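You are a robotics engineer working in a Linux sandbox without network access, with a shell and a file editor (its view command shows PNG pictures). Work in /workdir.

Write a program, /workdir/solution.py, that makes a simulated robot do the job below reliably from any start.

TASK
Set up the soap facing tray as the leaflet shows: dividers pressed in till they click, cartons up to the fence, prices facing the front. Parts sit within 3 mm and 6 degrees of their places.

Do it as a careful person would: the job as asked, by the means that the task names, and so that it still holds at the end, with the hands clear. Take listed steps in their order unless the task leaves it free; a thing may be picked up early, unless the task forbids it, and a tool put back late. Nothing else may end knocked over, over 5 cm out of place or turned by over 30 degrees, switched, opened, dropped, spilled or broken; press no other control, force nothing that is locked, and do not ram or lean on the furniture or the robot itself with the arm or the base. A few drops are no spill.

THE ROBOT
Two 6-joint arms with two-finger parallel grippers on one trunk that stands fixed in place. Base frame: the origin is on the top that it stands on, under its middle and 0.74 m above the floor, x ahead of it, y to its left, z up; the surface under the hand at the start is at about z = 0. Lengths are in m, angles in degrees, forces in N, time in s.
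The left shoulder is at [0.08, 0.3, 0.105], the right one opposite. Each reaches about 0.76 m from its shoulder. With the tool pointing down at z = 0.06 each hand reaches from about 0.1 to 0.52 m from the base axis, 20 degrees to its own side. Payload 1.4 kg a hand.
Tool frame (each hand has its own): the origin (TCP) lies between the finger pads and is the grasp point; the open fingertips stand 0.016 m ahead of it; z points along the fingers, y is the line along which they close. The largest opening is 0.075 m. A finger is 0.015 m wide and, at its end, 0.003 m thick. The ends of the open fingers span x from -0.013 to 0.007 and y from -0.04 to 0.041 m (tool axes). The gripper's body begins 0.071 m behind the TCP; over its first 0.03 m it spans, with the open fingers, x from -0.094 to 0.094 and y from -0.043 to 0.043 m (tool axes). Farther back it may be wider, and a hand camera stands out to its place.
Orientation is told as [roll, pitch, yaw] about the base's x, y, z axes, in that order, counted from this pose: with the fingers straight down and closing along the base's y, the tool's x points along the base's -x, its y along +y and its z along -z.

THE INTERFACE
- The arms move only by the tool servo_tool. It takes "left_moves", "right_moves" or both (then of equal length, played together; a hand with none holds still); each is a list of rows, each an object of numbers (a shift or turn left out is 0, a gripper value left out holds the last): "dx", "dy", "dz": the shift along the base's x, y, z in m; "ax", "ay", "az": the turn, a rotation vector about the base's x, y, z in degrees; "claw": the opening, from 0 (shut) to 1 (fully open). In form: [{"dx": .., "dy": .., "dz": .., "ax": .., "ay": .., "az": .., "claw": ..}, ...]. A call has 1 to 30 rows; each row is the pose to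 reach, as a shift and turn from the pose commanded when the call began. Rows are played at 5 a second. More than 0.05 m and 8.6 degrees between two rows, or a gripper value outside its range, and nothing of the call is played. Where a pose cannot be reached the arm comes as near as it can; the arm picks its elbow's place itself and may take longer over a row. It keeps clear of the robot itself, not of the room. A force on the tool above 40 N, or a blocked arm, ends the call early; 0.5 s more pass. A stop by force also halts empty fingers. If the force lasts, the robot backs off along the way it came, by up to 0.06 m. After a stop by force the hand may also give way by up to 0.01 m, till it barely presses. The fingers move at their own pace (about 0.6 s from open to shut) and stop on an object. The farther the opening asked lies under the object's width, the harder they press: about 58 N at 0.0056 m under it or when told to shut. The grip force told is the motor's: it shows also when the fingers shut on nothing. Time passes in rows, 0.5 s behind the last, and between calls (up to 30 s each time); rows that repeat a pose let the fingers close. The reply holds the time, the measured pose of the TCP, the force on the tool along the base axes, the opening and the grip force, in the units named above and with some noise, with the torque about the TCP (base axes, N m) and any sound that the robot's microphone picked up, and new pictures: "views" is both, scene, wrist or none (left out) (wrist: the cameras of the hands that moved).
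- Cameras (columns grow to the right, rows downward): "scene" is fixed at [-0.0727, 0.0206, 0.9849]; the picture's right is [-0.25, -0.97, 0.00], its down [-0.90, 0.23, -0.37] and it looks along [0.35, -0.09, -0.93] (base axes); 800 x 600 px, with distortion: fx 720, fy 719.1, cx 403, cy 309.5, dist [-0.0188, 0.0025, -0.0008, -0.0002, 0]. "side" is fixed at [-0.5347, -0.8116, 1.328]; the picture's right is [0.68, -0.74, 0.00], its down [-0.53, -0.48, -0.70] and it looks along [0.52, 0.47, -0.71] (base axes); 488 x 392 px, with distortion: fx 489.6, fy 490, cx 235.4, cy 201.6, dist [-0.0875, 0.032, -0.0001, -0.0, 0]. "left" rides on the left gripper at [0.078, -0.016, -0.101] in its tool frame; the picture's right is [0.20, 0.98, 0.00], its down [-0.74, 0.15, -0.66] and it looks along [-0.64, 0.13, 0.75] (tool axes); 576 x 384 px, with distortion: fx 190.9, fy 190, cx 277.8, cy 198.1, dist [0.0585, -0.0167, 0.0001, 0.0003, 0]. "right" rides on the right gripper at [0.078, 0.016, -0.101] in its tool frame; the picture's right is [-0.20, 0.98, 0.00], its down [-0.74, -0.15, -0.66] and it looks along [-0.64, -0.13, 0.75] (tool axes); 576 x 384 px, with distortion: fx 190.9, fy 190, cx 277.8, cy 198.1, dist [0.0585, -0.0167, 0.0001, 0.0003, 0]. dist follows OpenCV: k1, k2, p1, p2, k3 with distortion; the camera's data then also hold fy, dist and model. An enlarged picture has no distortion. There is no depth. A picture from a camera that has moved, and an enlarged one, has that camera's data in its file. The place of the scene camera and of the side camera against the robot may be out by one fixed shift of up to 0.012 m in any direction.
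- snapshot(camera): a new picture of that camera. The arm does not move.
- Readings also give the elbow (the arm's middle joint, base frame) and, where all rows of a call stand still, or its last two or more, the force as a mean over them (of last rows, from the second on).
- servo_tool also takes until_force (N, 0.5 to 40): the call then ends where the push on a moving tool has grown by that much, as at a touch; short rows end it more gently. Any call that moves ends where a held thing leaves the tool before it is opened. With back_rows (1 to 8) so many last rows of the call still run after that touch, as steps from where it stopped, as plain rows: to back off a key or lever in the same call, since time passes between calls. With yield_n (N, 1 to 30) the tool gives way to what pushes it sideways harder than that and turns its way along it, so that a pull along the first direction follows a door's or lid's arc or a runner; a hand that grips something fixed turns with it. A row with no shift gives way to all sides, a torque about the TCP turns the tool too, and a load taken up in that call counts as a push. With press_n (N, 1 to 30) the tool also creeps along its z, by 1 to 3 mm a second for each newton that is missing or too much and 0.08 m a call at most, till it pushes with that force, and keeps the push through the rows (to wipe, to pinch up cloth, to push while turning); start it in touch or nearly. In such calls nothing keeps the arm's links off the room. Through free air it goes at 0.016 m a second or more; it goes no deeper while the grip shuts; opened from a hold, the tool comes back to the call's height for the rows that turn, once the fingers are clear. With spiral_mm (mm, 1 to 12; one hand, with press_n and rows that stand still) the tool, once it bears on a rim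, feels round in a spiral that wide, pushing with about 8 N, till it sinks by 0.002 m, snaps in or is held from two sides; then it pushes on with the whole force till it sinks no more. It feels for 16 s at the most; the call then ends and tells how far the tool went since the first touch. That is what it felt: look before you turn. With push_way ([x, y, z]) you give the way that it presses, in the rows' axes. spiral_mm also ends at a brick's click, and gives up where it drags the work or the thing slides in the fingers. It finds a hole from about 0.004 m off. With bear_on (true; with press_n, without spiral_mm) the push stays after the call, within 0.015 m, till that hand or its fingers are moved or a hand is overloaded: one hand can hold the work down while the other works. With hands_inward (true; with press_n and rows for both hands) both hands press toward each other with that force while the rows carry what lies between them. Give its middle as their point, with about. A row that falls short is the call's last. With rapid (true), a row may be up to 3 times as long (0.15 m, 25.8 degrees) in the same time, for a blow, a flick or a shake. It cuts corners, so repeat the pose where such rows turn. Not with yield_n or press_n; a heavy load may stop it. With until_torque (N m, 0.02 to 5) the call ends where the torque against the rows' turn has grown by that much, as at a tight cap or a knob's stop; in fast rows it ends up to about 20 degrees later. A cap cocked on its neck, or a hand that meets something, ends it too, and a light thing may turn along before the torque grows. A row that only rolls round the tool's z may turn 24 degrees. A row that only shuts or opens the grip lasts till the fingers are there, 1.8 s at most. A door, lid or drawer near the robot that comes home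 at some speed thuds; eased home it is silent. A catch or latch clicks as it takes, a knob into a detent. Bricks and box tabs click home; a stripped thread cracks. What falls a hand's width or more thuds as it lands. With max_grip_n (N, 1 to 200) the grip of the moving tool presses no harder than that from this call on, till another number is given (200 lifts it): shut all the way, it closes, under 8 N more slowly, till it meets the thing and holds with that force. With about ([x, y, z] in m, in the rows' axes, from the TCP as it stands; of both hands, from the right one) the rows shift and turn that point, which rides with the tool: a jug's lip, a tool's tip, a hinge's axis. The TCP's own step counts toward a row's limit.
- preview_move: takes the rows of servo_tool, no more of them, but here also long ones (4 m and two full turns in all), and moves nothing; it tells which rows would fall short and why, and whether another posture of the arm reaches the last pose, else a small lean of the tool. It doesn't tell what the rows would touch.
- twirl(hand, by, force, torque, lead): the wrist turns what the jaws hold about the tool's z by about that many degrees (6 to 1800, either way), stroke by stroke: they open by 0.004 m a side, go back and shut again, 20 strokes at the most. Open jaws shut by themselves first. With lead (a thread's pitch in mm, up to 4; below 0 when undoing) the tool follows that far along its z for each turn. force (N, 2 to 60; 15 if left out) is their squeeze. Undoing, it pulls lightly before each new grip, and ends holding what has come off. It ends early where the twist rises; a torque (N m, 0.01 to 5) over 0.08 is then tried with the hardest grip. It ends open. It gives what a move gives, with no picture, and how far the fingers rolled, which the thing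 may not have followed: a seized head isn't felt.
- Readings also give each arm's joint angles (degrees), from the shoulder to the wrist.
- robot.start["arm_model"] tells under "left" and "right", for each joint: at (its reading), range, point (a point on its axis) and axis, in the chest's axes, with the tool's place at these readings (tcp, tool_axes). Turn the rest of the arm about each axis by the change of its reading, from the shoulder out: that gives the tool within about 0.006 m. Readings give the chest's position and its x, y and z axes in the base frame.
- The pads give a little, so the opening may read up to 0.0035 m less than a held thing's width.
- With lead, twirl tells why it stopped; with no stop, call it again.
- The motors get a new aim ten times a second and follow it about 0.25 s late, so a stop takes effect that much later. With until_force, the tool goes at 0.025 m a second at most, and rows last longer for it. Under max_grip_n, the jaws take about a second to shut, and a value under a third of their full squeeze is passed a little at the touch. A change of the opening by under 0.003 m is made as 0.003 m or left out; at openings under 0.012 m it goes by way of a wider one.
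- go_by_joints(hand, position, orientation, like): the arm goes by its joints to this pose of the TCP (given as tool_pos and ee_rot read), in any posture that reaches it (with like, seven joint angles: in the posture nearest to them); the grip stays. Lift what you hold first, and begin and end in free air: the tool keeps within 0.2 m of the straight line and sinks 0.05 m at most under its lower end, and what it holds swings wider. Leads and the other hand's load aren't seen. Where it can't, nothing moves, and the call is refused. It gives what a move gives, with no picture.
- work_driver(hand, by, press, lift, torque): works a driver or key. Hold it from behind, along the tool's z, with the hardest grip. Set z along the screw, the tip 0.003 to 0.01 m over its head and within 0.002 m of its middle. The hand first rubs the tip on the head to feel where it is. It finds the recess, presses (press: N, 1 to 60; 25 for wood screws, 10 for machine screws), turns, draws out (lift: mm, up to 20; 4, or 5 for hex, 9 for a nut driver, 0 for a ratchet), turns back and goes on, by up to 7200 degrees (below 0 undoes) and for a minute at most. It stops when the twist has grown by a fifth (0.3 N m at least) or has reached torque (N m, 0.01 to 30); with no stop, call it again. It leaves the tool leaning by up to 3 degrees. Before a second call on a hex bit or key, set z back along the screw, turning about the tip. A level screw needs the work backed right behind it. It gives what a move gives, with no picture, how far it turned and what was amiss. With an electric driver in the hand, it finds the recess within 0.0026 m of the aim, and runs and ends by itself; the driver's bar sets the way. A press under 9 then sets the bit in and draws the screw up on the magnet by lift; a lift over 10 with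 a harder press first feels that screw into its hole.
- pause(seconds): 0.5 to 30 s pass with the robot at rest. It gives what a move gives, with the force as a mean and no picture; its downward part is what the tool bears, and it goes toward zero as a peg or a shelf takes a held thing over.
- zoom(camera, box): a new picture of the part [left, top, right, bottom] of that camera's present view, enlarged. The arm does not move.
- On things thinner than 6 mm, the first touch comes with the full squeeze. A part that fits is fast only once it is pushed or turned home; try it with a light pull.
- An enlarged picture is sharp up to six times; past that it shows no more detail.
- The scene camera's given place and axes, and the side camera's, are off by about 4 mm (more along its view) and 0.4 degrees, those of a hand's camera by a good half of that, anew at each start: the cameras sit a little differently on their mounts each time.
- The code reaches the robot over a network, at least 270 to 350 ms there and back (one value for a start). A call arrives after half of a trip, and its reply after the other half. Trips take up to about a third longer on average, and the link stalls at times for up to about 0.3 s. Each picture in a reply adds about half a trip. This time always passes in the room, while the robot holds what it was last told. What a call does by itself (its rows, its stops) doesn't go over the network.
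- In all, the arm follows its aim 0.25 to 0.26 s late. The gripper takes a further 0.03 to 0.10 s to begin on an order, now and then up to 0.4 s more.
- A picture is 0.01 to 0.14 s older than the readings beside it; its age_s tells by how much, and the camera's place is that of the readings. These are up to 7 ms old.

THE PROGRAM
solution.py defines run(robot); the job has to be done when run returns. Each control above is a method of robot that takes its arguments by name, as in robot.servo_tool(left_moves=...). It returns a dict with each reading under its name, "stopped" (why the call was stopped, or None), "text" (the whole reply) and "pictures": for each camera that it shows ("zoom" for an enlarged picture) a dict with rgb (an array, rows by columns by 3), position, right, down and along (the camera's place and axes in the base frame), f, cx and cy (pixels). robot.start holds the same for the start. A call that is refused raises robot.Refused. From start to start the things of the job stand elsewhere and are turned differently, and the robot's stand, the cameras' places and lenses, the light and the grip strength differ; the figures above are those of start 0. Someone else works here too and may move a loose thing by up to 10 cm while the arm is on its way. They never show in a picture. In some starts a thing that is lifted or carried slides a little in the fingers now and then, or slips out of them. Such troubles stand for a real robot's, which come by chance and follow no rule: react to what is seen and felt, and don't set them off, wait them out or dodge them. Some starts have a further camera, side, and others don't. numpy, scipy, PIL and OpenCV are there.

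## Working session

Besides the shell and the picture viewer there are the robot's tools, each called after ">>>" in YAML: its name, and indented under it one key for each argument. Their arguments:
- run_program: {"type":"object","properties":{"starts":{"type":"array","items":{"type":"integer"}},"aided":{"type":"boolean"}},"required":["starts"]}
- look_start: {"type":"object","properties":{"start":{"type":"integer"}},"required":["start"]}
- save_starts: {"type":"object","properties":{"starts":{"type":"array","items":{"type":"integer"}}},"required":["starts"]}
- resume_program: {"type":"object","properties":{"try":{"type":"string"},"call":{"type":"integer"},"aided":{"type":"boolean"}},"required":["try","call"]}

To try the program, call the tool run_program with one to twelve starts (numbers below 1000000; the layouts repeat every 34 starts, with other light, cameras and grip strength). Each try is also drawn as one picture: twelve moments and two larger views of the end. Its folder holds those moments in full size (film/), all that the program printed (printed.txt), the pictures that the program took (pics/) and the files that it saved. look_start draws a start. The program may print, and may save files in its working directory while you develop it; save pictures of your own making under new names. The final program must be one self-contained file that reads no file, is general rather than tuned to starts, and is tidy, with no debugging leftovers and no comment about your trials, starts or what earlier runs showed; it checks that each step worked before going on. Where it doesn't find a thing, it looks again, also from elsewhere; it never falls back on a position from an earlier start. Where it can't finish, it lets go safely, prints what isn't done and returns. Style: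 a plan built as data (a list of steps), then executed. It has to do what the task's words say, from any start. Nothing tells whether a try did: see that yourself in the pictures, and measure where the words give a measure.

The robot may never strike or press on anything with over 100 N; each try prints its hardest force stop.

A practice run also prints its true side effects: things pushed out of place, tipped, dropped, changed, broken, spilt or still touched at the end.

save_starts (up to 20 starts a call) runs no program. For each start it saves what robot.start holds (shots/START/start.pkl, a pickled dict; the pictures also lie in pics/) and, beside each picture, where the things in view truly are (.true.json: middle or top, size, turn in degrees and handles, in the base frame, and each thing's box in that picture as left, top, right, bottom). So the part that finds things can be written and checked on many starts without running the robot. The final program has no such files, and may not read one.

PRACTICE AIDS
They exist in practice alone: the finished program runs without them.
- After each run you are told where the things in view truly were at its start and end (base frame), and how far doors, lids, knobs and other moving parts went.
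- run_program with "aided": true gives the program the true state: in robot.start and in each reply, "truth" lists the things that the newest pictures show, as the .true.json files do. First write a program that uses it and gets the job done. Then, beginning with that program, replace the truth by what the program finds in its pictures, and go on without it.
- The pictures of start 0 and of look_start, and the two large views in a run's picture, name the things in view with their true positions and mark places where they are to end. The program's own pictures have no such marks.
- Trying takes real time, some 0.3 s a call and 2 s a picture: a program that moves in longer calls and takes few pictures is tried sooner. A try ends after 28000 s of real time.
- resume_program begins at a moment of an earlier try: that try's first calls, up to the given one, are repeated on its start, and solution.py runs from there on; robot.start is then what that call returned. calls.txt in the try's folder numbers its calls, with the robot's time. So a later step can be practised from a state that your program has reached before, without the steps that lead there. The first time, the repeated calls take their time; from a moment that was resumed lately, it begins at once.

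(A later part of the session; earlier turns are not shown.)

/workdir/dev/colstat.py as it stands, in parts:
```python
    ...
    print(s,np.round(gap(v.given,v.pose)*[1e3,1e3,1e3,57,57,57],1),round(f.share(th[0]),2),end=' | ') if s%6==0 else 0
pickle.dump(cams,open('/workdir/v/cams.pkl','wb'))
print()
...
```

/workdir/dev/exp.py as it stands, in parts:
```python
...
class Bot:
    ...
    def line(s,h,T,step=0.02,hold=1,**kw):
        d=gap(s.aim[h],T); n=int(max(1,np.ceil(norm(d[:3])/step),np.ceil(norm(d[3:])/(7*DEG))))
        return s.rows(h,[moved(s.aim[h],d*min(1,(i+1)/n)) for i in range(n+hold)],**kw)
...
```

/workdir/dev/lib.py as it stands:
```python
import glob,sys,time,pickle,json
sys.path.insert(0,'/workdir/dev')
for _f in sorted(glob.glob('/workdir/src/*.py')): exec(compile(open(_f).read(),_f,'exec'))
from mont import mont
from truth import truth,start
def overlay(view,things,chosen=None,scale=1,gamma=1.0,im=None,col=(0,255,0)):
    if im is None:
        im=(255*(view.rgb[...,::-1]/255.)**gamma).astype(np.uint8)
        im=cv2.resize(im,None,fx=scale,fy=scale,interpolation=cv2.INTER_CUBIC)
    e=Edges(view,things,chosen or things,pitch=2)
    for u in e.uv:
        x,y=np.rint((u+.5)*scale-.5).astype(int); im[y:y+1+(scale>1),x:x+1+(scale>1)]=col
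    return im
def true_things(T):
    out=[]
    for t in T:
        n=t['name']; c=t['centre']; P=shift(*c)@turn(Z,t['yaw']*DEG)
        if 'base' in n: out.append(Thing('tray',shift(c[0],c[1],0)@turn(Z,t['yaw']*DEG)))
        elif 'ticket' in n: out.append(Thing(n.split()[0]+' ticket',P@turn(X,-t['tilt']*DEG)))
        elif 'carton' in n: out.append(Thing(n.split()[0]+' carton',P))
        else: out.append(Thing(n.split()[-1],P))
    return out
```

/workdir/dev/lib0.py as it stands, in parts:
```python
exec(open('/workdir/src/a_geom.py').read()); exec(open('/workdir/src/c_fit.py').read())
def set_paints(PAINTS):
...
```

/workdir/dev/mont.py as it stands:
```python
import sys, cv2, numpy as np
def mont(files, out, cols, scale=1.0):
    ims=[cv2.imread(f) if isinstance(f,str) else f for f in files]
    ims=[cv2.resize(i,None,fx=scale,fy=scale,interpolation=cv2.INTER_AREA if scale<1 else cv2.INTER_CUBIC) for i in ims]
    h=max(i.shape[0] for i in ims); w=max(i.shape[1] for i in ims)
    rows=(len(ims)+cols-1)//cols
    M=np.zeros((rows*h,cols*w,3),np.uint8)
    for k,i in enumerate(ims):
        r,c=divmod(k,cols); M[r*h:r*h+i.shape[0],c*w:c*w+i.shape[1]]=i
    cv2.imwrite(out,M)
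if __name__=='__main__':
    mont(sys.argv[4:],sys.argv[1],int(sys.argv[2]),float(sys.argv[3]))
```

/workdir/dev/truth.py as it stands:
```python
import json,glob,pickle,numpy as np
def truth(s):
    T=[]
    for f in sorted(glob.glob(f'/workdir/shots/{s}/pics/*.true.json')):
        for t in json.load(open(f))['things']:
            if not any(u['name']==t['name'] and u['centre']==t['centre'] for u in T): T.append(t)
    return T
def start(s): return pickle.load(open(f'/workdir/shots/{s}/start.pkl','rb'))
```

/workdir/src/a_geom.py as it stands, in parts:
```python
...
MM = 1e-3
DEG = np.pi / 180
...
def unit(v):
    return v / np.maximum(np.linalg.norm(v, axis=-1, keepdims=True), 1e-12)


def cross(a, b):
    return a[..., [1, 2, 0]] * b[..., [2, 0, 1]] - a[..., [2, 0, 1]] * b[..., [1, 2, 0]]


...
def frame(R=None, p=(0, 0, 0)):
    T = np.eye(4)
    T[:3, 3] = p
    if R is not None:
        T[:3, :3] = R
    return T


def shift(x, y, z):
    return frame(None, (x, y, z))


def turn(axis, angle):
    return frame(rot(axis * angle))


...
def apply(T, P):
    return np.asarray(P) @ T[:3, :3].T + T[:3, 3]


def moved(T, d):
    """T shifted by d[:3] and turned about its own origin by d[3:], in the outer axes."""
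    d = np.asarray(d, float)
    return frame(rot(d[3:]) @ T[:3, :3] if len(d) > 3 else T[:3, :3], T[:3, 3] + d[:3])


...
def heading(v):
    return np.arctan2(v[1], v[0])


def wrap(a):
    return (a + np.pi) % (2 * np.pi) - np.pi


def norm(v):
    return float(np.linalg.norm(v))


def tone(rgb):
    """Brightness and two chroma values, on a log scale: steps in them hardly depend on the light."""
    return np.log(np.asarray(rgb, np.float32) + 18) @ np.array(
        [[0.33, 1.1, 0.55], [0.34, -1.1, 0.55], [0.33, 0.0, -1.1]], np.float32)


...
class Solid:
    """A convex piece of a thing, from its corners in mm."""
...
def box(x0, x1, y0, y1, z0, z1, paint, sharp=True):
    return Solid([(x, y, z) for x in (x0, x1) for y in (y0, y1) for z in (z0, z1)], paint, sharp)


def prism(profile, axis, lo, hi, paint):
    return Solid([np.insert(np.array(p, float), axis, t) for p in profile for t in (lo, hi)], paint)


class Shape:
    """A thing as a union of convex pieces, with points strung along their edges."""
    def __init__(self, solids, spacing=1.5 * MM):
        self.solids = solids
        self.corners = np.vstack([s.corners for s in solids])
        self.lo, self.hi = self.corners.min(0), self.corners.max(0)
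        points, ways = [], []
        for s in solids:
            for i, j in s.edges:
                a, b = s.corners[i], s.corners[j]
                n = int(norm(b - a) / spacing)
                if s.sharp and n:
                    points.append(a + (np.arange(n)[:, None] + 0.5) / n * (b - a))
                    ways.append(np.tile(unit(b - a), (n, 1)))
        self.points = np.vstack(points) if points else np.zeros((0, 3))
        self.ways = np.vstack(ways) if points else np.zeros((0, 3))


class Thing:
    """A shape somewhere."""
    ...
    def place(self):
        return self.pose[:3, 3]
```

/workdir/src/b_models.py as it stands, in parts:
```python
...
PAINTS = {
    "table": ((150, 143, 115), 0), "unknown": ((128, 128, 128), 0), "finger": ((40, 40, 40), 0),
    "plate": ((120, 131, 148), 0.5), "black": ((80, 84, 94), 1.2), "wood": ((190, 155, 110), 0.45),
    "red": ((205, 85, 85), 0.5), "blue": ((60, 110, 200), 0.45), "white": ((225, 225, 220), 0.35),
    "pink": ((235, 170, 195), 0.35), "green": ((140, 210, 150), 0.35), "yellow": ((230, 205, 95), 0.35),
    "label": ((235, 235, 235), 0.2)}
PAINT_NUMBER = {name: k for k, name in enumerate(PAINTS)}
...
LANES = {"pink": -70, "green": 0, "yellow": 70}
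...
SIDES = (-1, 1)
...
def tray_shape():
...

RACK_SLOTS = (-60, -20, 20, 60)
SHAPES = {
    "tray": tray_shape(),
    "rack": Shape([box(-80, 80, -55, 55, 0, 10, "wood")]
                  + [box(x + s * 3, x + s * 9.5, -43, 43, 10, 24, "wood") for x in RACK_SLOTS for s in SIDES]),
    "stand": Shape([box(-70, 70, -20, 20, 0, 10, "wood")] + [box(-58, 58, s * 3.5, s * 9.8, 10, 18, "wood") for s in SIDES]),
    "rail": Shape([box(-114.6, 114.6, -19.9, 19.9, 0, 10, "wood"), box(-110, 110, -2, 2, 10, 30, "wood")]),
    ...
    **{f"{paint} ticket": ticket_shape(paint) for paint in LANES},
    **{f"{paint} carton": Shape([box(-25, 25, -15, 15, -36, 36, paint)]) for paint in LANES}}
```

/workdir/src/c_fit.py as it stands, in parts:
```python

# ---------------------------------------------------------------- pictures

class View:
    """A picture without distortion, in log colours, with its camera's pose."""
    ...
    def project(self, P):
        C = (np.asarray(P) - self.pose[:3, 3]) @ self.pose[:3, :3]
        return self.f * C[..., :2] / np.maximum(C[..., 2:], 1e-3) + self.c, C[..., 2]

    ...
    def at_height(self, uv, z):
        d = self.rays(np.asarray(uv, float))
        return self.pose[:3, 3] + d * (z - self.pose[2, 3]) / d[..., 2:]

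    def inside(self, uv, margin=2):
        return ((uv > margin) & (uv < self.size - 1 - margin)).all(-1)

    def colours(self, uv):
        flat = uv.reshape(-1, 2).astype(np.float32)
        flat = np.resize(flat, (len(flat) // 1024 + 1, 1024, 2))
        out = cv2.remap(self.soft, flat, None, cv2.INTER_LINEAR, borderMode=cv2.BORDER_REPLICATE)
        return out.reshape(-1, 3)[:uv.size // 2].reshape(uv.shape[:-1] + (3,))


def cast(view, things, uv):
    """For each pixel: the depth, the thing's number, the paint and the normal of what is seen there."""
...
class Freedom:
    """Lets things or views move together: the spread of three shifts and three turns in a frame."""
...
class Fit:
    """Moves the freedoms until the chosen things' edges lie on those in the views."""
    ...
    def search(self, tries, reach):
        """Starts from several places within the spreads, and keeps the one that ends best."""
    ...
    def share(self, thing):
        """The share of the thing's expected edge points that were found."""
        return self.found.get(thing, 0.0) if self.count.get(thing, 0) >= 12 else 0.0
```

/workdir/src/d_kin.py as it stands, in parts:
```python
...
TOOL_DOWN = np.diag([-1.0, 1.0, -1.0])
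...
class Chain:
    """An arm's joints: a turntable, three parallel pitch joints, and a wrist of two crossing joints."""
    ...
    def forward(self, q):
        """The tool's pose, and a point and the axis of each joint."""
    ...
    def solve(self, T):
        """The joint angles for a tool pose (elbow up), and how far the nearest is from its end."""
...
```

View /workdir/v/a.png

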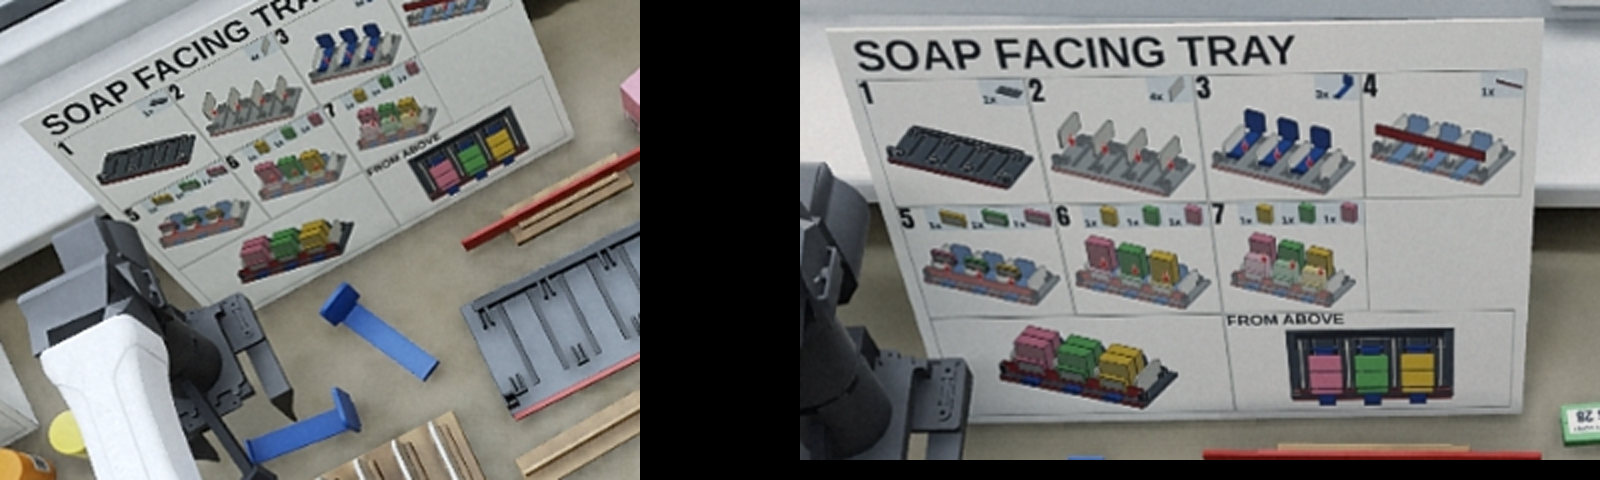

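```bash
cd /workdir; python - <<'E'
import sys; sys.path.insert(0,'dev')
from lib import *
from scipy.optimize import least_squares
cams=pickle.load(open('v/cams.pkl','rb'))
v=View(start(14)['pictures']['scene']); v.pose=cams[14]
px=np.array([(827,28),(1543,17),(1523,414),(928,426)],float); px=np.c_[(px[:,0]-800+.5)/2-.5+90,(px[:,1]+.5)/2-.5]
def pose(p): return shift(p[0],p[1],0)@turn(Z,p[2])@turn(X,-p[3])
def res(p):
    W,H=p[4:6]; C=np.array([[-W/2,0,H],[W/2,0,H],[W/2,0,0],[-W/2,0,0]])
    return ((v.project(apply(pose(p),C))[0]-px)*np.array([1,1,1,.3])[:,None]).ravel()
r=least_squares(res,[.56,.15,-np.pi/2,.4,.42,.3]); p=r.x; print(p[:2],p[2:4]/DEG,p[4:],r.fun.round(1))
g=np.stack(np.meshgrid(np.arange(-230,230,.5),0,np.arange(320,-10,-.5),indexing='ij'),-1)[:,0].transpose(1,0,2)*MM
im=v.colours(v.project(apply(pose(p),g))[0]).astype(np.uint8)[...,::-1].copy()
for x in range(-200,201,50): cv2.line(im,((x+230)*2,0),((x+230)*2,660),(0,0,255),1); cv2.putText(im,str(x),((x+230)*2,12),0,.4,(0,0,255))
for z in range(0,301,50): cv2.line(im,(0,(320-z)*2),(920,(320-z)*2),(0,0,255),1); cv2.putText(im,str(z),(0,(320-z)*2),0,.4,(0,0,255))
cv2.imwrite('v/a.png',im)
print([t for t in truth(14)][0])
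E
```

```text
[0.54854932 0.09703468] [-88.52214636  29.30829257] [0.43706833 0.28834015] [-0.2 -0.2 -0.6  0.3  0.8  0.1  0.6 -0.3]
{'name': 'facing tray base', 'centre': [0.392, 0.016, 0.016], 'size': [0.25, 0.135, 0.032], 'yaw': -92.0, 'tilt': 0, 'foot_top_z': [0.0, 0.032], 'box': [-34, -11, 137, 158]}
```

View /workdir/v/a.png

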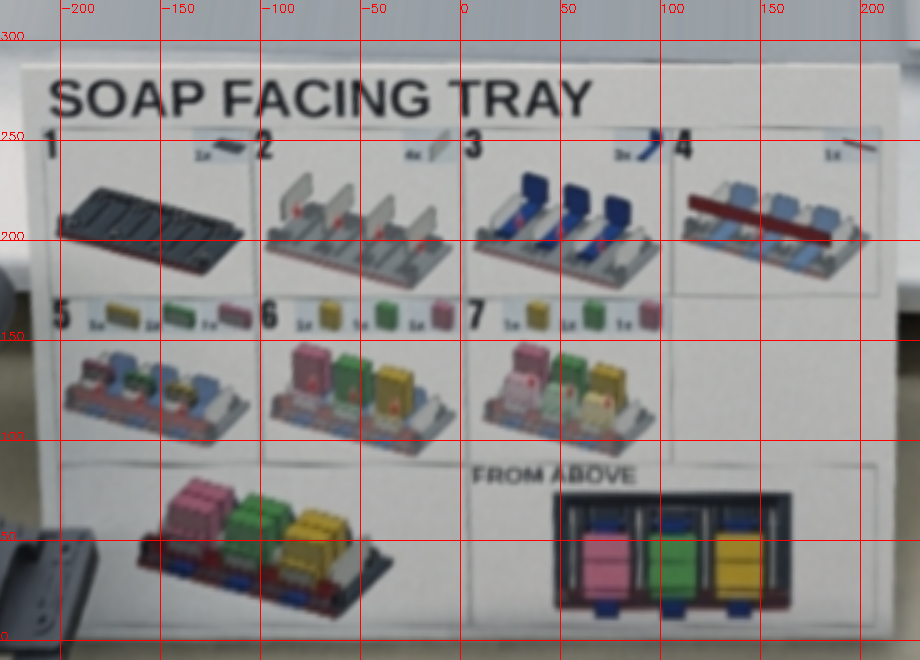

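```bash
cd /workdir; python - <<'E'
s=open('src/b_models.py').read()
s=s.replace('''RACK_SLOTS = (-60''','''def leaflet_shape():
    """The leaning sheet on its foot, with the coloured blocks of its lowest drawings."""
    def patch(x0, x1, h0, h1, paint, proud):
        return prism([(h * 0.44 + d, h * 0.9) for h in (h0, h1) for d in (-proud, 2)], 0, x0, x1, paint)

    solids = [prism([(0, 0), (130, 266), (210, 0)], 0, -218, 218, "unknown"), patch(47, 166, 56, 73, "black", 0.5)]
    for k, paint in enumerate(LANES):
        solids.append(patch(62 + 33 * k, 84 + 33 * k, 22, 52, paint, 0.5))
        solids.append(patch(-142 + 30 * k, -120 + 30 * k, 50 - 8 * k, 72 - 8 * k, paint, 0.5))
    return Shape(solids)


RACK_SLOTS = (-60''')
s=s.replace('''    "tray": tray_shape(),
''','''    "tray": tray_shape(), "leaflet": leaflet_shape(),
''')
s+='''

def finger_solids(side, opening, bulk):
    """Three slabs, from the tip up. With bulk 1 they enclose the finger, with 0 they follow its outline."""
    levels = ((16, 5.5, -6, 0, 2.85, 3), (-8, 6.3, -24.7 - 5 * bulk, 0.05, 6.2, 7.5),
              (-32, 8, -45.7 - 8 * bulk, 2.3, 14, 17), (-50, 8, -73 - 22 * bulk, 3, 21.6, 32))
    rings = [[(x, side * (opening / 2 / MM + y), z) for x, outer in ((front, 1), (back, 0.8 + 0.2 * bulk))
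              for y in (inner, inner + outer * ((thick if bulk else thin) - inner))]
             for z, front, back, inner, thin, thick in levels]
    return [Solid(rings[k] + rings[k + 1], "finger") for k in range(3)]


def body_solids(camera_y, opening):
    """The gripper's body, its wrist, and the camera on its stalk."""
    wide = max(50, opening / 2 / MM + 33)
    ring = [(-46 + 44 * np.cos(t), 44 * np.sin(t)) for t in np.arange(8) * np.pi / 4]
    stalk = [(x, y + s * 11, z + t * 13) for x, y, z in ((-20, 0, -128), (70, camera_y, -113)) for s in SIDES for t in SIDES]
    return [box(-95, 7, -wide, wide, -90, -52, "unknown", False), prism(ring, 2, -215, -90, "unknown"),
            box(62, 95, camera_y - 17, camera_y + 17, -124, -88, "unknown"), Solid(stalk, "unknown")]
'''
open('src/b_models.py','w').write(s)
E
cat > src/e_find.py <<'E'

# ---------------------------------------------------------------- finding things by their colours

# Tones relative to the table's: paint, mean, spread.
SWATCHES = [
    ("table", (0, 0, 0), (0.22, 0.03, 0.06)), ("table", (-0.6, 0.02, 0.04), (0.35, 0.04, 0.08)),
    ("table", (0.2, 0.02, 0.04), (0.12, 0.025, 0.06)),
    ("plate", (-0.1, -0.11, -0.26), (0.25, 0.04, 0.06)), ("plate", (-1.1, -0.1, -0.26), (0.5, 0.05, 0.08)),
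    ("wood", (-0.05, 0.11, 0.16), (0.22, 0.035, 0.07)), ("wood", (-0.9, 0.23, 0.42), (0.35, 0.06, 0.13)),
    ("red", (-0.1, 0.42, 0.08), (0.25, 0.12, 0.1)), ("red", (-1.0, 0.8, 0.5), (0.35, 0.25, 0.2)),
    ("blue", (-0.3, -0.47, -0.85), (0.3, 0.12, 0.2)), ("blue", (-1.0, -0.42, -1.0), (0.35, 0.12, 0.22)),
    ("white", (0.36, -0.04, -0.13), (0.12, 0.03, 0.06)),
    ("pink", (0.29, 0.14, -0.13), (0.14, 0.05, 0.05)), ("pink", (-0.3, 0.25, 0.0), (0.3, 0.08, 0.08)),
    ("green", (0.12, -0.3, -0.05), (0.18, 0.08, 0.06)), ("green", (-0.45, -0.25, 0.1), (0.3, 0.1, 0.1)),
    ("yellow", (0.2, 0.02, 0.36), (0.15, 0.03, 0.14)), ("yellow", (-0.35, 0.08, 0.58), (0.3, 0.05, 0.2))]
LOOKS_LIKE = {"black": "plate", "label": "white"}
WORK_AREA = np.array([[0.03, -0.66], [0.72, 0.66]])


def table_tone(view):
    spots = np.mgrid[0.1:0.5:0.01, -0.25:0.25:0.01, 0:1].reshape(3, -1).T
    tones = tone(view.colours(view.project(spots)[0]))
    middle = np.median(tones, 0)
    return np.median(tones[np.abs(tones - middle)[:, 1:].max(1) < 0.06], 0)


def pixel_grid(lo, hi, step):
    return np.mgrid[lo[0]:hi[0]:step, lo[1]:hi[1]:step].reshape(2, -1).T.astype(float)


def outline(view, thing, grow=0):
    """A mask of the pixels that the thing covers."""
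    mask = np.zeros(view.size[::-1], np.uint8)
    for solid in thing.shape.solids:
        uv, ahead = view.project(apply(thing.pose, solid.corners))
        if ahead.min() > 0.01:
            cv2.fillConvexPoly(mask, cv2.convexHull(np.rint(uv * 16).astype(np.int32)), 1, cv2.LINE_8, 4)
    return cv2.dilate(mask, np.ones((2 * grow + 1,) * 2, np.uint8)) > 0


class Survey:
    """How much each pixel of a view looks like each paint."""

    def __init__(self, view, table):
        self.view = view
        tones = tone(view.soft) - table.astype(np.float32)
        likeness = {}
        for paint, mean, spread in SWATCHES:
            miss = (((tones - np.float32(mean)) / np.float32(spread)) ** 2).sum(-1)
            likeness[paint] = likeness.get(paint, 0) + (1 + miss / 8) ** -6
        total = sum(likeness.values()) + 1e-4
        self.maps = {paint: v / total for paint, v in likeness.items()}
        ground = view.at_height(pixel_grid((0, 0), view.size, 1), 0.02)[:, :2]
        self.open = ((ground > WORK_AREA[0]) & (ground < WORK_AREA[1])).all(1).reshape(view.size).T
        self.hidden = np.zeros_like(self.open)

    def claim(self, thing, hides=False):
        """Takes the pixels of a known thing out of the search."""
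        mask = outline(self.view, thing, 1)
        self.open &= ~mask
        self.hidden |= mask & hides

    def evidence(self, blur):
        """For each paint's number, a map from -1 (not that paint) to 1."""
        stack = np.zeros((len(PAINTS),) + self.open.shape, np.float32)
        for paint, k in PAINT_NUMBER.items():
            if paint not in ("table", "unknown", "finger"):
                seen = 2 * self.maps[LOOKS_LIKE.get(paint, paint)] - 1
                stack[k] = cv2.GaussianBlur(np.where(self.open, seen, np.float32(-0.6) * ~self.hidden), (0, 0), blur)
        return stack

    def seeds(self, paint, area, most):
        """The middles of the patches of a paint that could be a thing with that area seen from above."""
        scale = self.view.f / self.view.pose[2, 3]
        size = np.sqrt(area) * scale
        dense = cv2.GaussianBlur(self.maps[paint] * self.open, (0, 0), 0.35 * size)
        rows, columns = np.nonzero((dense == cv2.dilate(dense, np.ones((int(size) | 1,) * 2))) & (dense > 0.1))
        return np.c_[columns, rows][np.argsort(-dense[rows, columns])[:most]].astype(float)

    def match(self, shape, rests, seed, stack, turns):
        """The pose near a pixel in which the shape's paints agree best with the picture, and that agreement."""
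        view, best = self.view, (-np.inf, None, 0.0)
        radius = norm(shape.hi - shape.lo) / 2 * view.f / view.pose[2, 3]
        shifts = pixel_grid((-0.6 * radius,) * 2, (0.6 * radius,) * 2, max(1.0, radius / 25)).round().astype(int)
        for rest in rests:
            for yaw in turns:
                pose = turn(Z, yaw) @ rest
                middle = apply(pose, shape.middle)
                pose = moved(pose, view.at_height(seed, middle[2]) - middle)
                corners = view.project(apply(pose, shape.corners))[0]
                step = max(1.0, np.sqrt(cv2.contourArea(cv2.convexHull(corners.astype(np.float32))) / 300))
                uv = pixel_grid(corners.min(0), corners.max(0), step)
                uv += (np.arange(len(uv))[:, None] * (0.618, 0.382) % 1 - 0.5) * step
                _, owner, paint, _ = cast(view, [Thing("", pose, shape)], uv)
                keep = (owner == 0) & (paint != PAINT_NUMBER["unknown"])
                uv, paint = np.rint(uv[keep]).astype(int), paint[keep]
                if len(uv) < 5:
                    continue
                weight = np.bincount(paint)[paint] ** -0.4
                u, v = (np.clip(uv[:, k] + shifts[:, k, None], 0, view.size[k] - 1) for k in (0, 1))
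                agree = stack[paint, v, u] @ (weight / weight.sum())
                k = int(agree.argmax())
                if (agree[k] + 0.3) * len(uv) * step ** 2 > best[0]:
                    there = view.at_height(seed + shifts[k], middle[2]) - view.at_height(seed, middle[2])
                    best = ((agree[k] + 0.3) * len(uv) * step ** 2, moved(pose, there), float(agree[k]))
        return best[1:]
E
python - <<'E'
s=open('/workdir/src/a_geom.py').read()
s=s.replace("""        points, ways = [], []
""","""        self.middle = np.mean([s.corners.mean(0) for s in solids if s.paint != "unknown"] or [self.lo], 0)
        points, ways = [], []
""")
open('/workdir/src/a_geom.py','w').write(s)
E
cat > dev/t_maps.py <<'E'
from lib import *
out=[]
col={'table':(90,90,90),'plate':(0,0,0),'wood':(0,110,200),'red':(0,0,255),'blue':(255,0,0),'white':(255,255,255),'pink':(255,0,255),'green':(0,255,0),'yellow':(0,255,255)}
for s in map(int,sys.argv[1:]):
    v=View(start(s)['pictures']['scene']); S=Survey(v,table_tone(v))
    im=sum(S.maps[p][...,None]*np.array(c) for p,c in col.items())*(0.4+0.6*S.open[...,None]); out.append(im.astype(np.uint8))
mont(out,'/workdir/v/a.png',3,.66)
E
python dev/t_maps.py 0 7 9 13 21 22
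```

```text
(no output)
```

View /workdir/v/a.png

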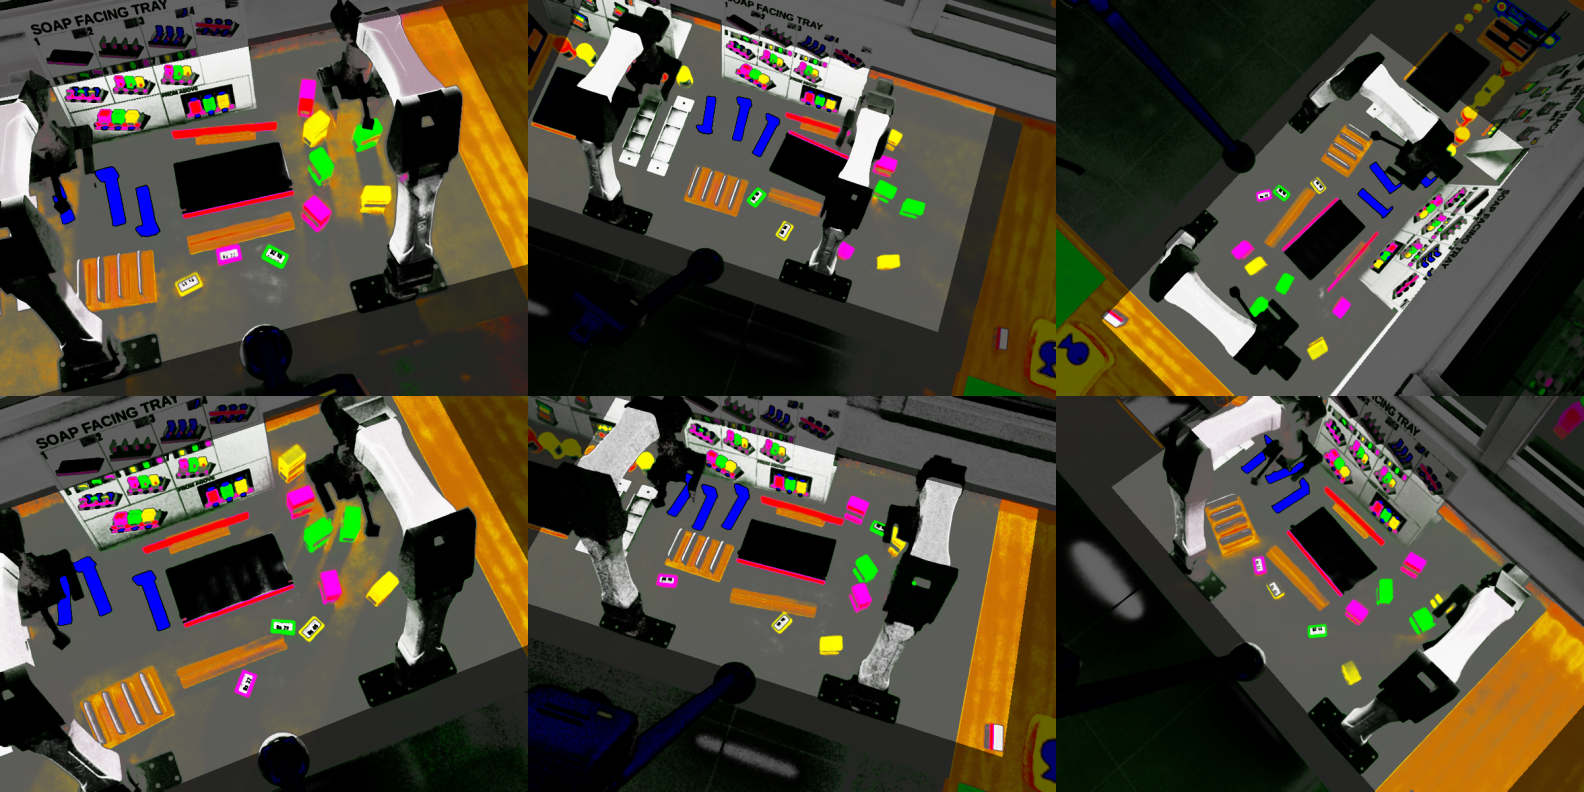

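```bash
cd /workdir; python - <<'E'
s=open('src/b_models.py').read()
s=s.replace('''    for k, paint in enumerate(LANES):
        solids.append(patch(62''','''    for k, paint in enumerate(("red", "green", "yellow")):
        solids.append(patch(62''')
open('src/b_models.py','w').write(s)
s=open('src/e_find.py').read()
s=s.replace('LOOKS_LIKE = {"black": "plate", "label": "white"}\n','')
s=s.replace('''        self.maps = {paint: v / total for paint, v in likeness.items()}
''','''        self.maps = {paint: v / total for paint, v in likeness.items()}
        self.maps.update(black=self.maps["plate"], label=self.maps["white"] + self.maps["plate"])
''')
s=s.replace('''            if paint not in ("table", "unknown", "finger"):
                seen = 2 * self.maps[LOOKS_LIKE.get(paint, paint)] - 1
''','''            if paint in self.maps:
                seen = 2 * self.maps[paint] - 1
''')
s=s.replace('''                _, owner, paint, _ = cast(view, [Thing("", pose, shape)], uv)
                keep = (owner == 0) & (paint != PAINT_NUMBER["unknown"])
''','''                _, owner, paint, normal = cast(view, [Thing("", pose, shape)], uv)
                keep = (owner == 0) & telling(paint, normal)
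''')
s=s.replace('''class Survey:''','''def telling(paint, normal):
    """Where the colour tells something: white in shade looks like the table."""
    return (paint != PAINT_NUMBER["unknown"]) & ((paint != PAINT_NUMBER["white"]) | (normal[:, 2] > 0.7))


class Survey:''')
s+='''
    def agreement(self, thing, things):
        """The share of the thing's pixels that have its colours, and the share of it that is in view."""
        corners = self.view.project(apply(thing.pose, thing.shape.corners))[0]
        lo, hi = np.maximum(corners.min(0), 0), np.minimum(corners.max(0), self.view.size - 1)
        if (hi - lo).min() < 2:
            return 0.0, 0.0
        uv = np.floor(pixel_grid(lo, hi, max(1.0, np.sqrt((hi - lo).prod() / 2500))))
        uv = uv[cast(self.view, [thing], uv)[1] == 0]
        _, owner, paint, normal = cast(self.view, [thing] + [t for t in things if t is not thing], uv)
        keep = (owner == 0) & telling(paint, normal)
        if keep.sum() < 5:
            return 0.0, 0.0
        u, v = uv[keep].astype(int).T
        names = list(PAINTS)
        right = sum(self.maps[names[k]][v, u][paint[keep] == k].sum() for k in set(paint[keep]))
        return float(right / keep.sum()), float((owner == 0).mean())

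    def spill(self, thing, paint):
        """How much of the paint lies just outside the thing's outline."""
        ring = outline(self.view, thing, 6) & ~outline(self.view, thing, 2) & self.open
        return float(self.maps[paint][ring].mean()) if ring.any() else 0.0
'''
open('src/e_find.py','w').write(s)
E
cat > src/f_world.py <<'E'

# ---------------------------------------------------------------- where everything is

def resting(name, *turns):
    """Poses on the table, one for each of the given turns."""
    return [moved(T, -Z * apply(T, SHAPES[name].corners)[:, 2].min()) for T in turns]


def flat_freedom(things, shift_by, turn_by, lift=0.0, tilt=0.0):
    return Freedom(things, frame(None, things[0].place), (shift_by, shift_by, lift, tilt, tilt, turn_by))


def joined(*parts):
    return Shape([Solid(apply(pose, s.corners) / MM, s.paint) for name, pose in parts for s in SHAPES[name].solids])


UPRIGHT, ON_BACK, ON_FACE = np.eye(4), turn(X, -np.pi / 2), turn(X, np.pi / 2)
ON_LEFT, ON_RIGHT = turn(Y, -np.pi / 2), turn(Y, np.pi / 2)

# What comes as one: its name, the paint to look for, that paint's area from above, and its members.
GROUPS = [
    ("tray", "plate", 0.03, [("tray", UPRIGHT)]),
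    ("leaflet", "green", 0.0005, [("leaflet", UPRIGHT)]),
    ("stand", "red", 0.002, [("stand", UPRIGHT), ("fence", shift(0, 0, 0.0225))]),
    ("rack", "wood", 0.015, [("rack", UPRIGHT)] + [("divider", shift(x * MM, 0, 0.033)) for x in RACK_SLOTS]),
    ("rail", "wood", 0.006, [("rail", UPRIGHT)])]

# Loose parts by paint: name, how many, the usual way to lie, and the ways after a fall.
LOOSE = {
    "blue": [("sled", 3, [UPRIGHT], [ON_LEFT, ON_RIGHT, ON_BACK])],
    "white": [("divider", 4, [], [ON_LEFT])],
    "red": [("fence", 1, [], [ON_BACK, UPRIGHT])],
    **{paint: [(f"{paint} carton", 2, [UPRIGHT], [ON_BACK, ON_LEFT]),
               (f"{paint} ticket", 1, [ON_BACK], [UPRIGHT, ON_FACE])] for paint in LANES}}


class World:
    """The things on the table, as the scene camera shows them."""

    def __init__(self):
        self.things, self.table, self.fix = [], None, np.eye(4)

    def named(self, name):
        return [t for t in self.things if t.name == name]

    def survey(self, view, blockers):
        if self.table is None:
            self.table = table_tone(view)
        survey = Survey(view, self.table)
        for thing in blockers:
            survey.claim(thing, hides=True)
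        for thing in self.things:
            survey.claim(thing, hides=True)
        return survey

    def find_group(self, survey, blockers, name, paint, area, members):
        shape, stack, found = joined(*members), survey.evidence(1.5), []
        turns = np.arange(-np.pi, np.pi if name == "tray" else 0, 5 * DEG)
        if name == "leaflet":
            turns, shape.middle = np.arange(-120, -59, 4) * DEG, np.array([0.106, 0.016, 0.033])
        for seed in survey.seeds(paint, area, 14 if name == "leaflet" else 6):
            pose, agree = survey.match(shape, [UPRIGHT], seed, stack, turns, 0.03 if name == "leaflet" else None)
            if agree > 0.05:
                things = [Thing(n, pose @ T) for n, T in members]
                if name != "leaflet":
                    fit = Fit([survey.view], self.things + things + blockers, things, [flat_freedom(things, 0.005, 0.04)], 8, 8)
                    agree += 0.5 * fit.share(things[0]) - survey.spill(things[0], paint)
                found.append((agree, len(found), things))
        if LOG: print(name, np.round(sorted([f[0] for f in found])[::-1], 2))
        if found and max(found)[0] > 0.3:
            self.things += max(found)[2]
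            for thing in max(found)[2]:
                survey.claim(thing, hides=True)

    def find_loose(self, survey, blockers, paint, fallen):
        """Adds the best match of a missing part in that paint; tells whether there was one."""
        stack, found = survey.evidence(1.0), []
        for seed in survey.seeds(paint, 0.001, 6):
            for name, count, usual, other in LOOSE[paint]:
                rests = resting(name, *usual, *other * fallen)
                if rests and len(self.named(name)) < count:
                    turns = np.arange(0, (2 if name == "sled" else 1) * np.pi, (4 if name == "fence" else 9) * DEG)
                    pose, agree = survey.match(SHAPES[name], rests, seed, stack, turns)
                    if agree > 0.1:
                        thing = Thing(name, pose)
                        fit = Fit([survey.view], self.things + [thing] + blockers, [thing], [flat_freedom([thing], 0.003, 0.1)], 5, 6)
                        found.append((agree + 0.5 * fit.share(thing) - 1.5 * survey.spill(thing, paint), len(found), thing))
        if LOG: print(paint, [(f[2].name.split()[-1], round(f[0], 2)) for f in sorted(found)[::-1][:4]])
        if not found or max(found)[0] < 0.5:
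            return False
        self.things.append(max(found)[2])
        survey.claim(self.things[-1], hides=True)
        return True

    def missing(self, paint):
        return [name for name, count, _, _ in LOOSE[paint] if len(self.named(name)) < count]

    def search(self, view, blockers, fallen=False):
        """Looks in a scene view for whatever has no known place."""
        survey = self.survey(view, blockers)
        for group in GROUPS:
            if not self.named(group[0]):
                self.find_group(survey, blockers, *group)
        for paint in LOOSE:
            while self.missing(paint) and self.find_loose(survey, blockers, paint, fallen):
                pass
        return survey
E
python - <<'E'
s=open('/workdir/src/e_find.py').read()
s=s.replace("def match(self, shape, rests, seed, stack, turns):","def match(self, shape, rests, seed, stack, turns, stray=None):")
s=s.replace("radius = norm(shape.hi - shape.lo) / 2 * view.f / view.pose[2, 3]","radius = (stray or norm(shape.hi - shape.lo) / 2) * view.f / view.pose[2, 3]")
open('/workdir/src/e_find.py','w').write(s)
s=open('/workdir/src/d_kin.py').read()
s+='''

def link_solid(a, b, radius):
    """An eight-sided bar from a to b."""
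    along = unit(b - a)
    side = unit(cross(along, Z + 0.01 * X))
    ring = [radius * (np.cos(t) * side + np.sin(t) * cross(along, side)) for t in np.arange(8) * np.pi / 4]
    return Solid([(p + r) / MM for p in (a - 0.7 * radius * along, b + 0.7 * radius * along) for r in ring], "unknown", False)


def arm_shape(chain, q):
    """The arm's links, from its foot to its wrist, in the base frame."""
    _, points, _ = chain.forward(q)
    bends = [points[0] * (1, 1, 0), *points[1:4]]
    return Shape([link_solid(a, b, r) for a, b, r in zip(bends, bends[1:], (0.06, 0.055, 0.055))])
'''
open('/workdir/src/d_kin.py','w').write(s)
E
cat > dev/t_find.py <<'E'
from lib import *
LOG=len(sys.argv)==2
def blockers(st):
    B=[]
    for h,cy in (('left',-16),('right',16)):
        ch=Chain(st,h); T=frame(Rotation.from_euler('xyz',st[h+'_ee_rot'],degrees=True).as_matrix()@TOOL_DOWN,st[h+'_tool_pos'])
        B+=[Thing('arm',np.eye(4),arm_shape(ch,ch.solve(T)[0])),Thing('hand',T,Shape(body_solids(cy,.075)+[s for k in SIDES for s in finger_solids(k,.075,1)]))]
    return B
out=[]
for s in map(int,sys.argv[1:]):
    st=start(s); v=View(st['pictures']['scene']); B=blockers(st); W=World(); t0=time.time(); S=W.search(v,B); dt=time.time()-t0
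    T=true_things(truth(s)); off=np.median([min((u.place-t.place for u in W.named(t.name)),key=norm) for t in T if W.named(t.name)],0)
    msg=''
    for t in T:
        c=[u for u in W.named(t.name) if norm(u.place-off-t.place)<.012]
        if not c: msg+=f' MISS {t.name}({S.agreement(t,B)[1]:.1f})'
        else:
            a=wrap(heading(c[0].pose[:,0])-heading(t.pose[:,0]))/DEG
            if t.name not in('sled','tray'): a=(a+90)%180-90
            if abs(a)>4: msg+=f' YAW {t.name} {a:.0f}'
    for u in W.things:
        if u.name not in('divider','rack','rail','stand','leaflet') and not [t for t in T if t.name==u.name and norm(u.place-off-t.place)<.012]: msg+=f' FALSE {u.name}'
    msg+=''.join(' no '+g[0] for g in GROUPS if not W.named(g[0]))
    L=W.named('leaflet'); print(s,f'{dt:.0f}s',np.round(L[0].place[:2]-T[0].place[:2],2) if L else '',round(heading(L[0].pose[:,0])/DEG) if L else '',msg,flush=True)
    im=overlay(v,W.things+B,W.things); im[~S.open]=im[~S.open]*.75; out.append(im)
mont(out[:6],'/workdir/v/a.png',min(3,len(out)),1 if len(out)==1 else .66)
E
python dev/t_find.py 0
```

```text
Traceback (most recent call last):
  File "/workdir/dev/t_find.py", line 11, in <module>
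    st=start(s); v=View(st['pictures']['scene']); B=blockers(st); W=World(); t0=time.time(); S=W.search(v,B); dt=time.time()-t0
                                                                                               ~~~~~~~~^^^^^
  File "/workdir/src/f_world.py", line 103, in search
    self.find_group(survey, blockers, *group)
    ~~~~~~~~~~~~~~~^^^^^^^^^^^^^^^^^^^^^^^^^^
  File "/workdir/src/f_world.py", line 69, in find_group
    if LOG: print(name, np.round(sorted([f[0] for f in found])[::-1], 2))
       ^^^
NameError: name 'LOG' is not defined
```

```bash
cd /workdir; sed -i 's/^\( *\)if LOG: print(\(.*\))$/\1trace(\2)  #DBG/' src/f_world.py; sed -i 's/^for _f in/def trace(*a):\n    if len(sys.argv)==2: print(*a)\nfor _f in/' dev/lib.py; sed -i '/^LOG=/d' dev/t_find.py; python dev/t_find.py 0
```

```text
tray [1.32]
leaflet [0.86 0.39]
stand [0.91 0.84]
rack [ 0.55 -0.34 -0.37]
rail [ 0.76 -0.01 -0.03 -0.21]
blue [('sled', 1.29), ('sled', 1.2), ('sled', 1.16)]
blue [('sled', 1.2), ('sled', 1.16)]
blue []
pink [('ticket', 1.01), ('ticket', 1.0), ('carton', 0.64), ('carton', 0.14)]
pink [('carton', 0.64), ('carton', 0.14)]
pink [('carton', 0.14)]
green [('ticket', 1.15), ('carton', 0.79), ('carton', 0.17)]
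green [('carton', 0.79), ('carton', 0.17)]
green [('carton', 0.17)]
yellow [('carton', 0.87), ('carton', 0.78)]
yellow [('carton', 0.78)]
yellow []
0 8s [0.17 0.12] -92  MISS sled(0.2) MISS pink carton(1.0) MISS green carton(0.5) YAW green carton -4 MISS yellow ticket(1.0)
```

View /workdir/v/a.png

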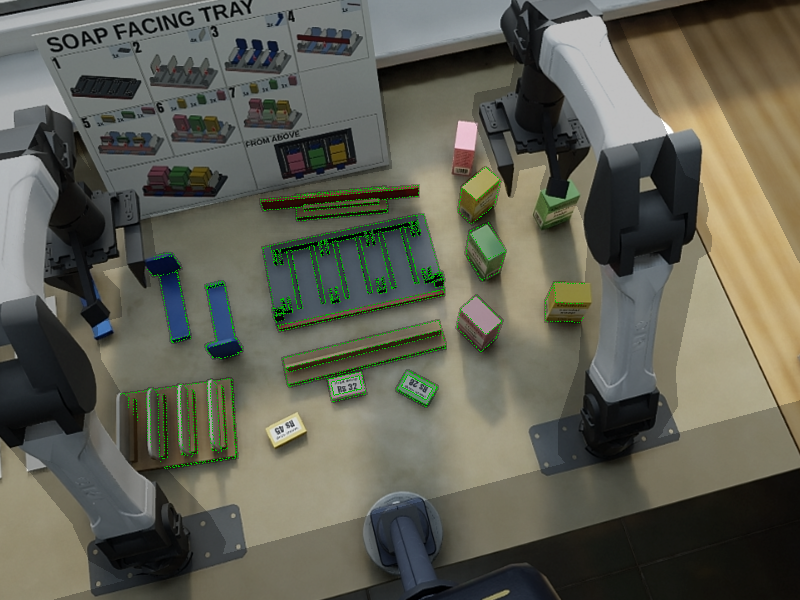

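```bash
cd /workdir; python - <<'E'
import sys; sys.path.insert(0,'dev')
from lib import *
c=[]
for s in range(34):
    v=View(start(s)['pictures']['right'])
    for t in true_things(truth(s)):
        if 'carton' in t.name:
            u,z=v.project(t.place)
            if z>0.05 and v.inside(u,50) and abs(u[0]-280)>70: c.append((z,s,u,v))
c.sort(key=lambda r:r[0]); out=[]
for z,s,u,v in c[:10]:
    r=int(v.f*.06/z); out.append(cv2.resize(cv2.getRectSubPix(v.rgb[...,::-1].copy(),(2*r,2*r),tuple(u)),(300,300),interpolation=cv2.INTER_CUBIC))
mont(out,'v/a.png',5)
E
```

```text
(no output)
```

View /workdir/v/a.png

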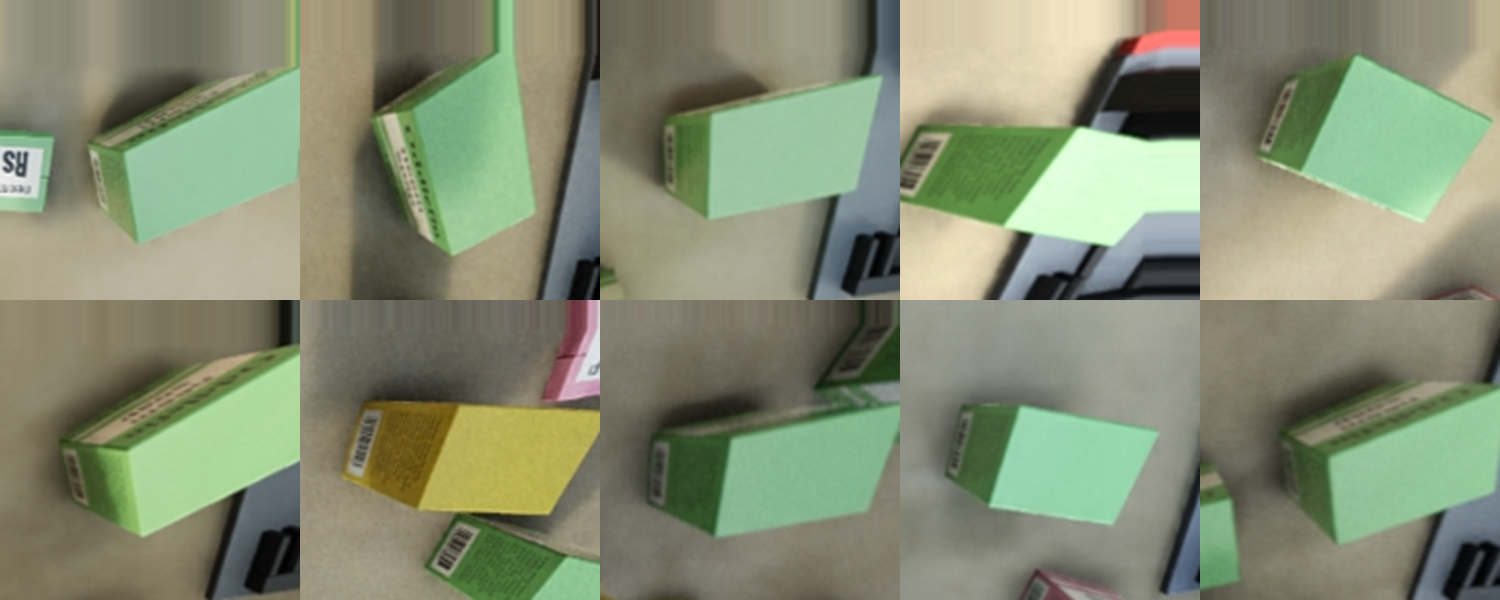

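```bash
cd /workdir; python - <<'E'
s=open('src/b_models.py').read()
s=s.replace('''def leaflet_shape():''','''def carton_shape(paint):
    """A box with a printed band on its broad faces and a bar code low on its narrow ones."""
    return Shape([box(-25, 25, -15, 15, -36, 36, paint), box(-24.9, 24.9, -15.05, 15.05, -20, 14, "unknown", False),
                  box(-25.05, 25.05, -12, 12, -34, -15, "unknown", False)])


def leaflet_shape():''')
s=s.replace('Shape([box(-25, 25, -15, 15, -36, 36, paint)]) for paint in LANES','carton_shape(paint) for paint in LANES')
open('src/b_models.py','w').write(s)
s=open('src/e_find.py').read()
s=s.replace("(dense > 0.1)","(dense > 0.05)")
s=s.replace('label=self.maps["white"] + self.maps["plate"])','label=self.maps["white"] + self.maps["plate"],\n                         pink=self.maps["pink"] + 0.7 * self.maps["red"])')
open('src/e_find.py','w').write(s)
E
(python dev/t_find.py $(seq 0 16) > v/f1.txt & python dev/t_find.py $(seq 17 33) > v/f2.txt; wait); cat v/f1.txt v/f2.txt | sed -E 's/ MISS [a-z ]+\(0\.[0-7]\)/ ./g'
```

```text
0 11s [0.17 0.12] -92  . . MISS yellow ticket(1.0)
1 10s [0.16 0.12] -88  . MISS fence(1.0) . MISS yellow ticket(1.0) YAW yellow carton -6 . no stand
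2 11s    . . . MISS fence(1.0) MISS pink ticket(1.0) . . no leaflet no stand no rack
3 11s [0.17 0.11] -88  . . MISS yellow ticket(1.0) YAW yellow carton -4
4 10s [0.17 0.16] -92  .
5 10s [0.16 0.11] -88  MISS sled(1.0) . YAW green carton 7 MISS yellow ticket(1.0) . . no rack
6 13s [0.18 0.1 ] -92 
7 12s [0.19 0.16] -88  . . YAW yellow carton -5 . FALSE yellow carton
8 11s [0.16 0.14] -92  MISS yellow ticket(1.0) no rail
9 10s [0.17 0.19] -92  . MISS fence(1.0) . MISS yellow ticket(1.0) MISS divider(1.0) MISS divider(1.0) no stand no rack
10 11s [0.2  0.14] -92  . .
11 10s [0.17 0.08] -88  . . MISS divider(1.0) MISS divider(1.0) FALSE fence no rack
12 10s [0.16 0.07] -92  . MISS yellow ticket(1.0) MISS divider(1.0) MISS divider(1.0) no rack no rail
13 12s [0.18 0.03] -92  . MISS green carton(0.8) MISS yellow ticket(1.0)
14 10s [0.16 0.08] -92  . .
15 11s [0.18 0.08] -92  MISS yellow ticket(1.0)
16 9s [0.17 0.18] -84  . MISS yellow carton(1.0) MISS yellow carton(1.0) MISS divider(0.9) MISS divider(1.0) no rack
17 12s    . . no leaflet
18 12s [0.19 0.11] -88  . . YAW yellow carton -6
19 11s [0.2  0.02] -92  . . MISS yellow ticket(1.0) . . MISS divider(1.0) no rack
20 9s [0.19 0.14] -92  . MISS yellow ticket(1.0) . . MISS divider(1.0) MISS divider(1.0) no rack
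21 10s [0.17 0.15] -88  . . .
22 8s [0.14 0.07] -84  . MISS yellow ticket(1.0) MISS yellow carton(1.0) . . MISS divider(0.8) no rack
23 9s [0.19 0.1 ] -88  . . MISS divider(1.0) MISS divider(1.0) no rack
24 9s [0.18 0.06] -88  . . MISS yellow carton(1.0) .
25 9s [0.18 0.11] -88  . MISS yellow ticket(1.0) .
26 11s [0.2  0.11] -92  . YAW green carton -5 MISS yellow ticket(1.0) .
27 11s [0.18 0.08] -92  . . . MISS yellow ticket(1.0) . MISS divider(1.0) MISS divider(1.0) no rack no rail
28 9s [0.18 0.  ] -92  . MISS yellow ticket(1.0) MISS yellow carton(1.0) . MISS divider(1.0) MISS divider(1.0) no rack
29 11s [0.18 0.07] -92  . . .
30 11s [0.17 0.13] -88  . . . . . no rack
31 11s [0.19 0.12] -92  . . MISS yellow ticket(1.0) . MISS divider(1.0) MISS divider(1.0) no rack
32 10s [0.16 0.08] -92  . . MISS yellow ticket(1.0)
33 12s [0.29 0.41] -120  MISS sled(1.0) . MISS fence(1.0) MISS yellow ticket(1.0) MISS yellow carton(1.0) . . no stand no rack
```

```bash
cd /workdir; cat > dev/t_maps.py <<'E'
from lib import *
out=[]
col={'table':(90,90,90),'plate':(0,0,0),'wood':(0,110,200),'red':(0,0,255),'blue':(255,0,0),'white':(255,255,255),'pink':(255,0,255),'green':(0,255,0),'yellow':(0,255,255)}
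for s in map(int,sys.argv[1:]):
    v=View(start(s)['pictures']['scene']); S=Survey(v,table_tone(v))
    im=np.clip(sum(S.maps[p][...,None]*np.array(c) for p,c in col.items()),0,255).astype(np.uint8)
    g=np.mgrid[.62:.08:-.002,.5:-.45:-.002,0.01:0.02].reshape(3,270,475).transpose(1,2,0); uv=v.project(g)[0].astype(np.float32)
    out+=[cv2.remap(np.ascontiguousarray(i),uv,None,cv2.INTER_LINEAR) for i in (v.rgb[...,::-1],im)]
mont(out,'/workdir/v/a.png',4,.84)
E
python dev/t_maps.py 1 9 12 16 28 23 33 2
```

```text
(no output)
```

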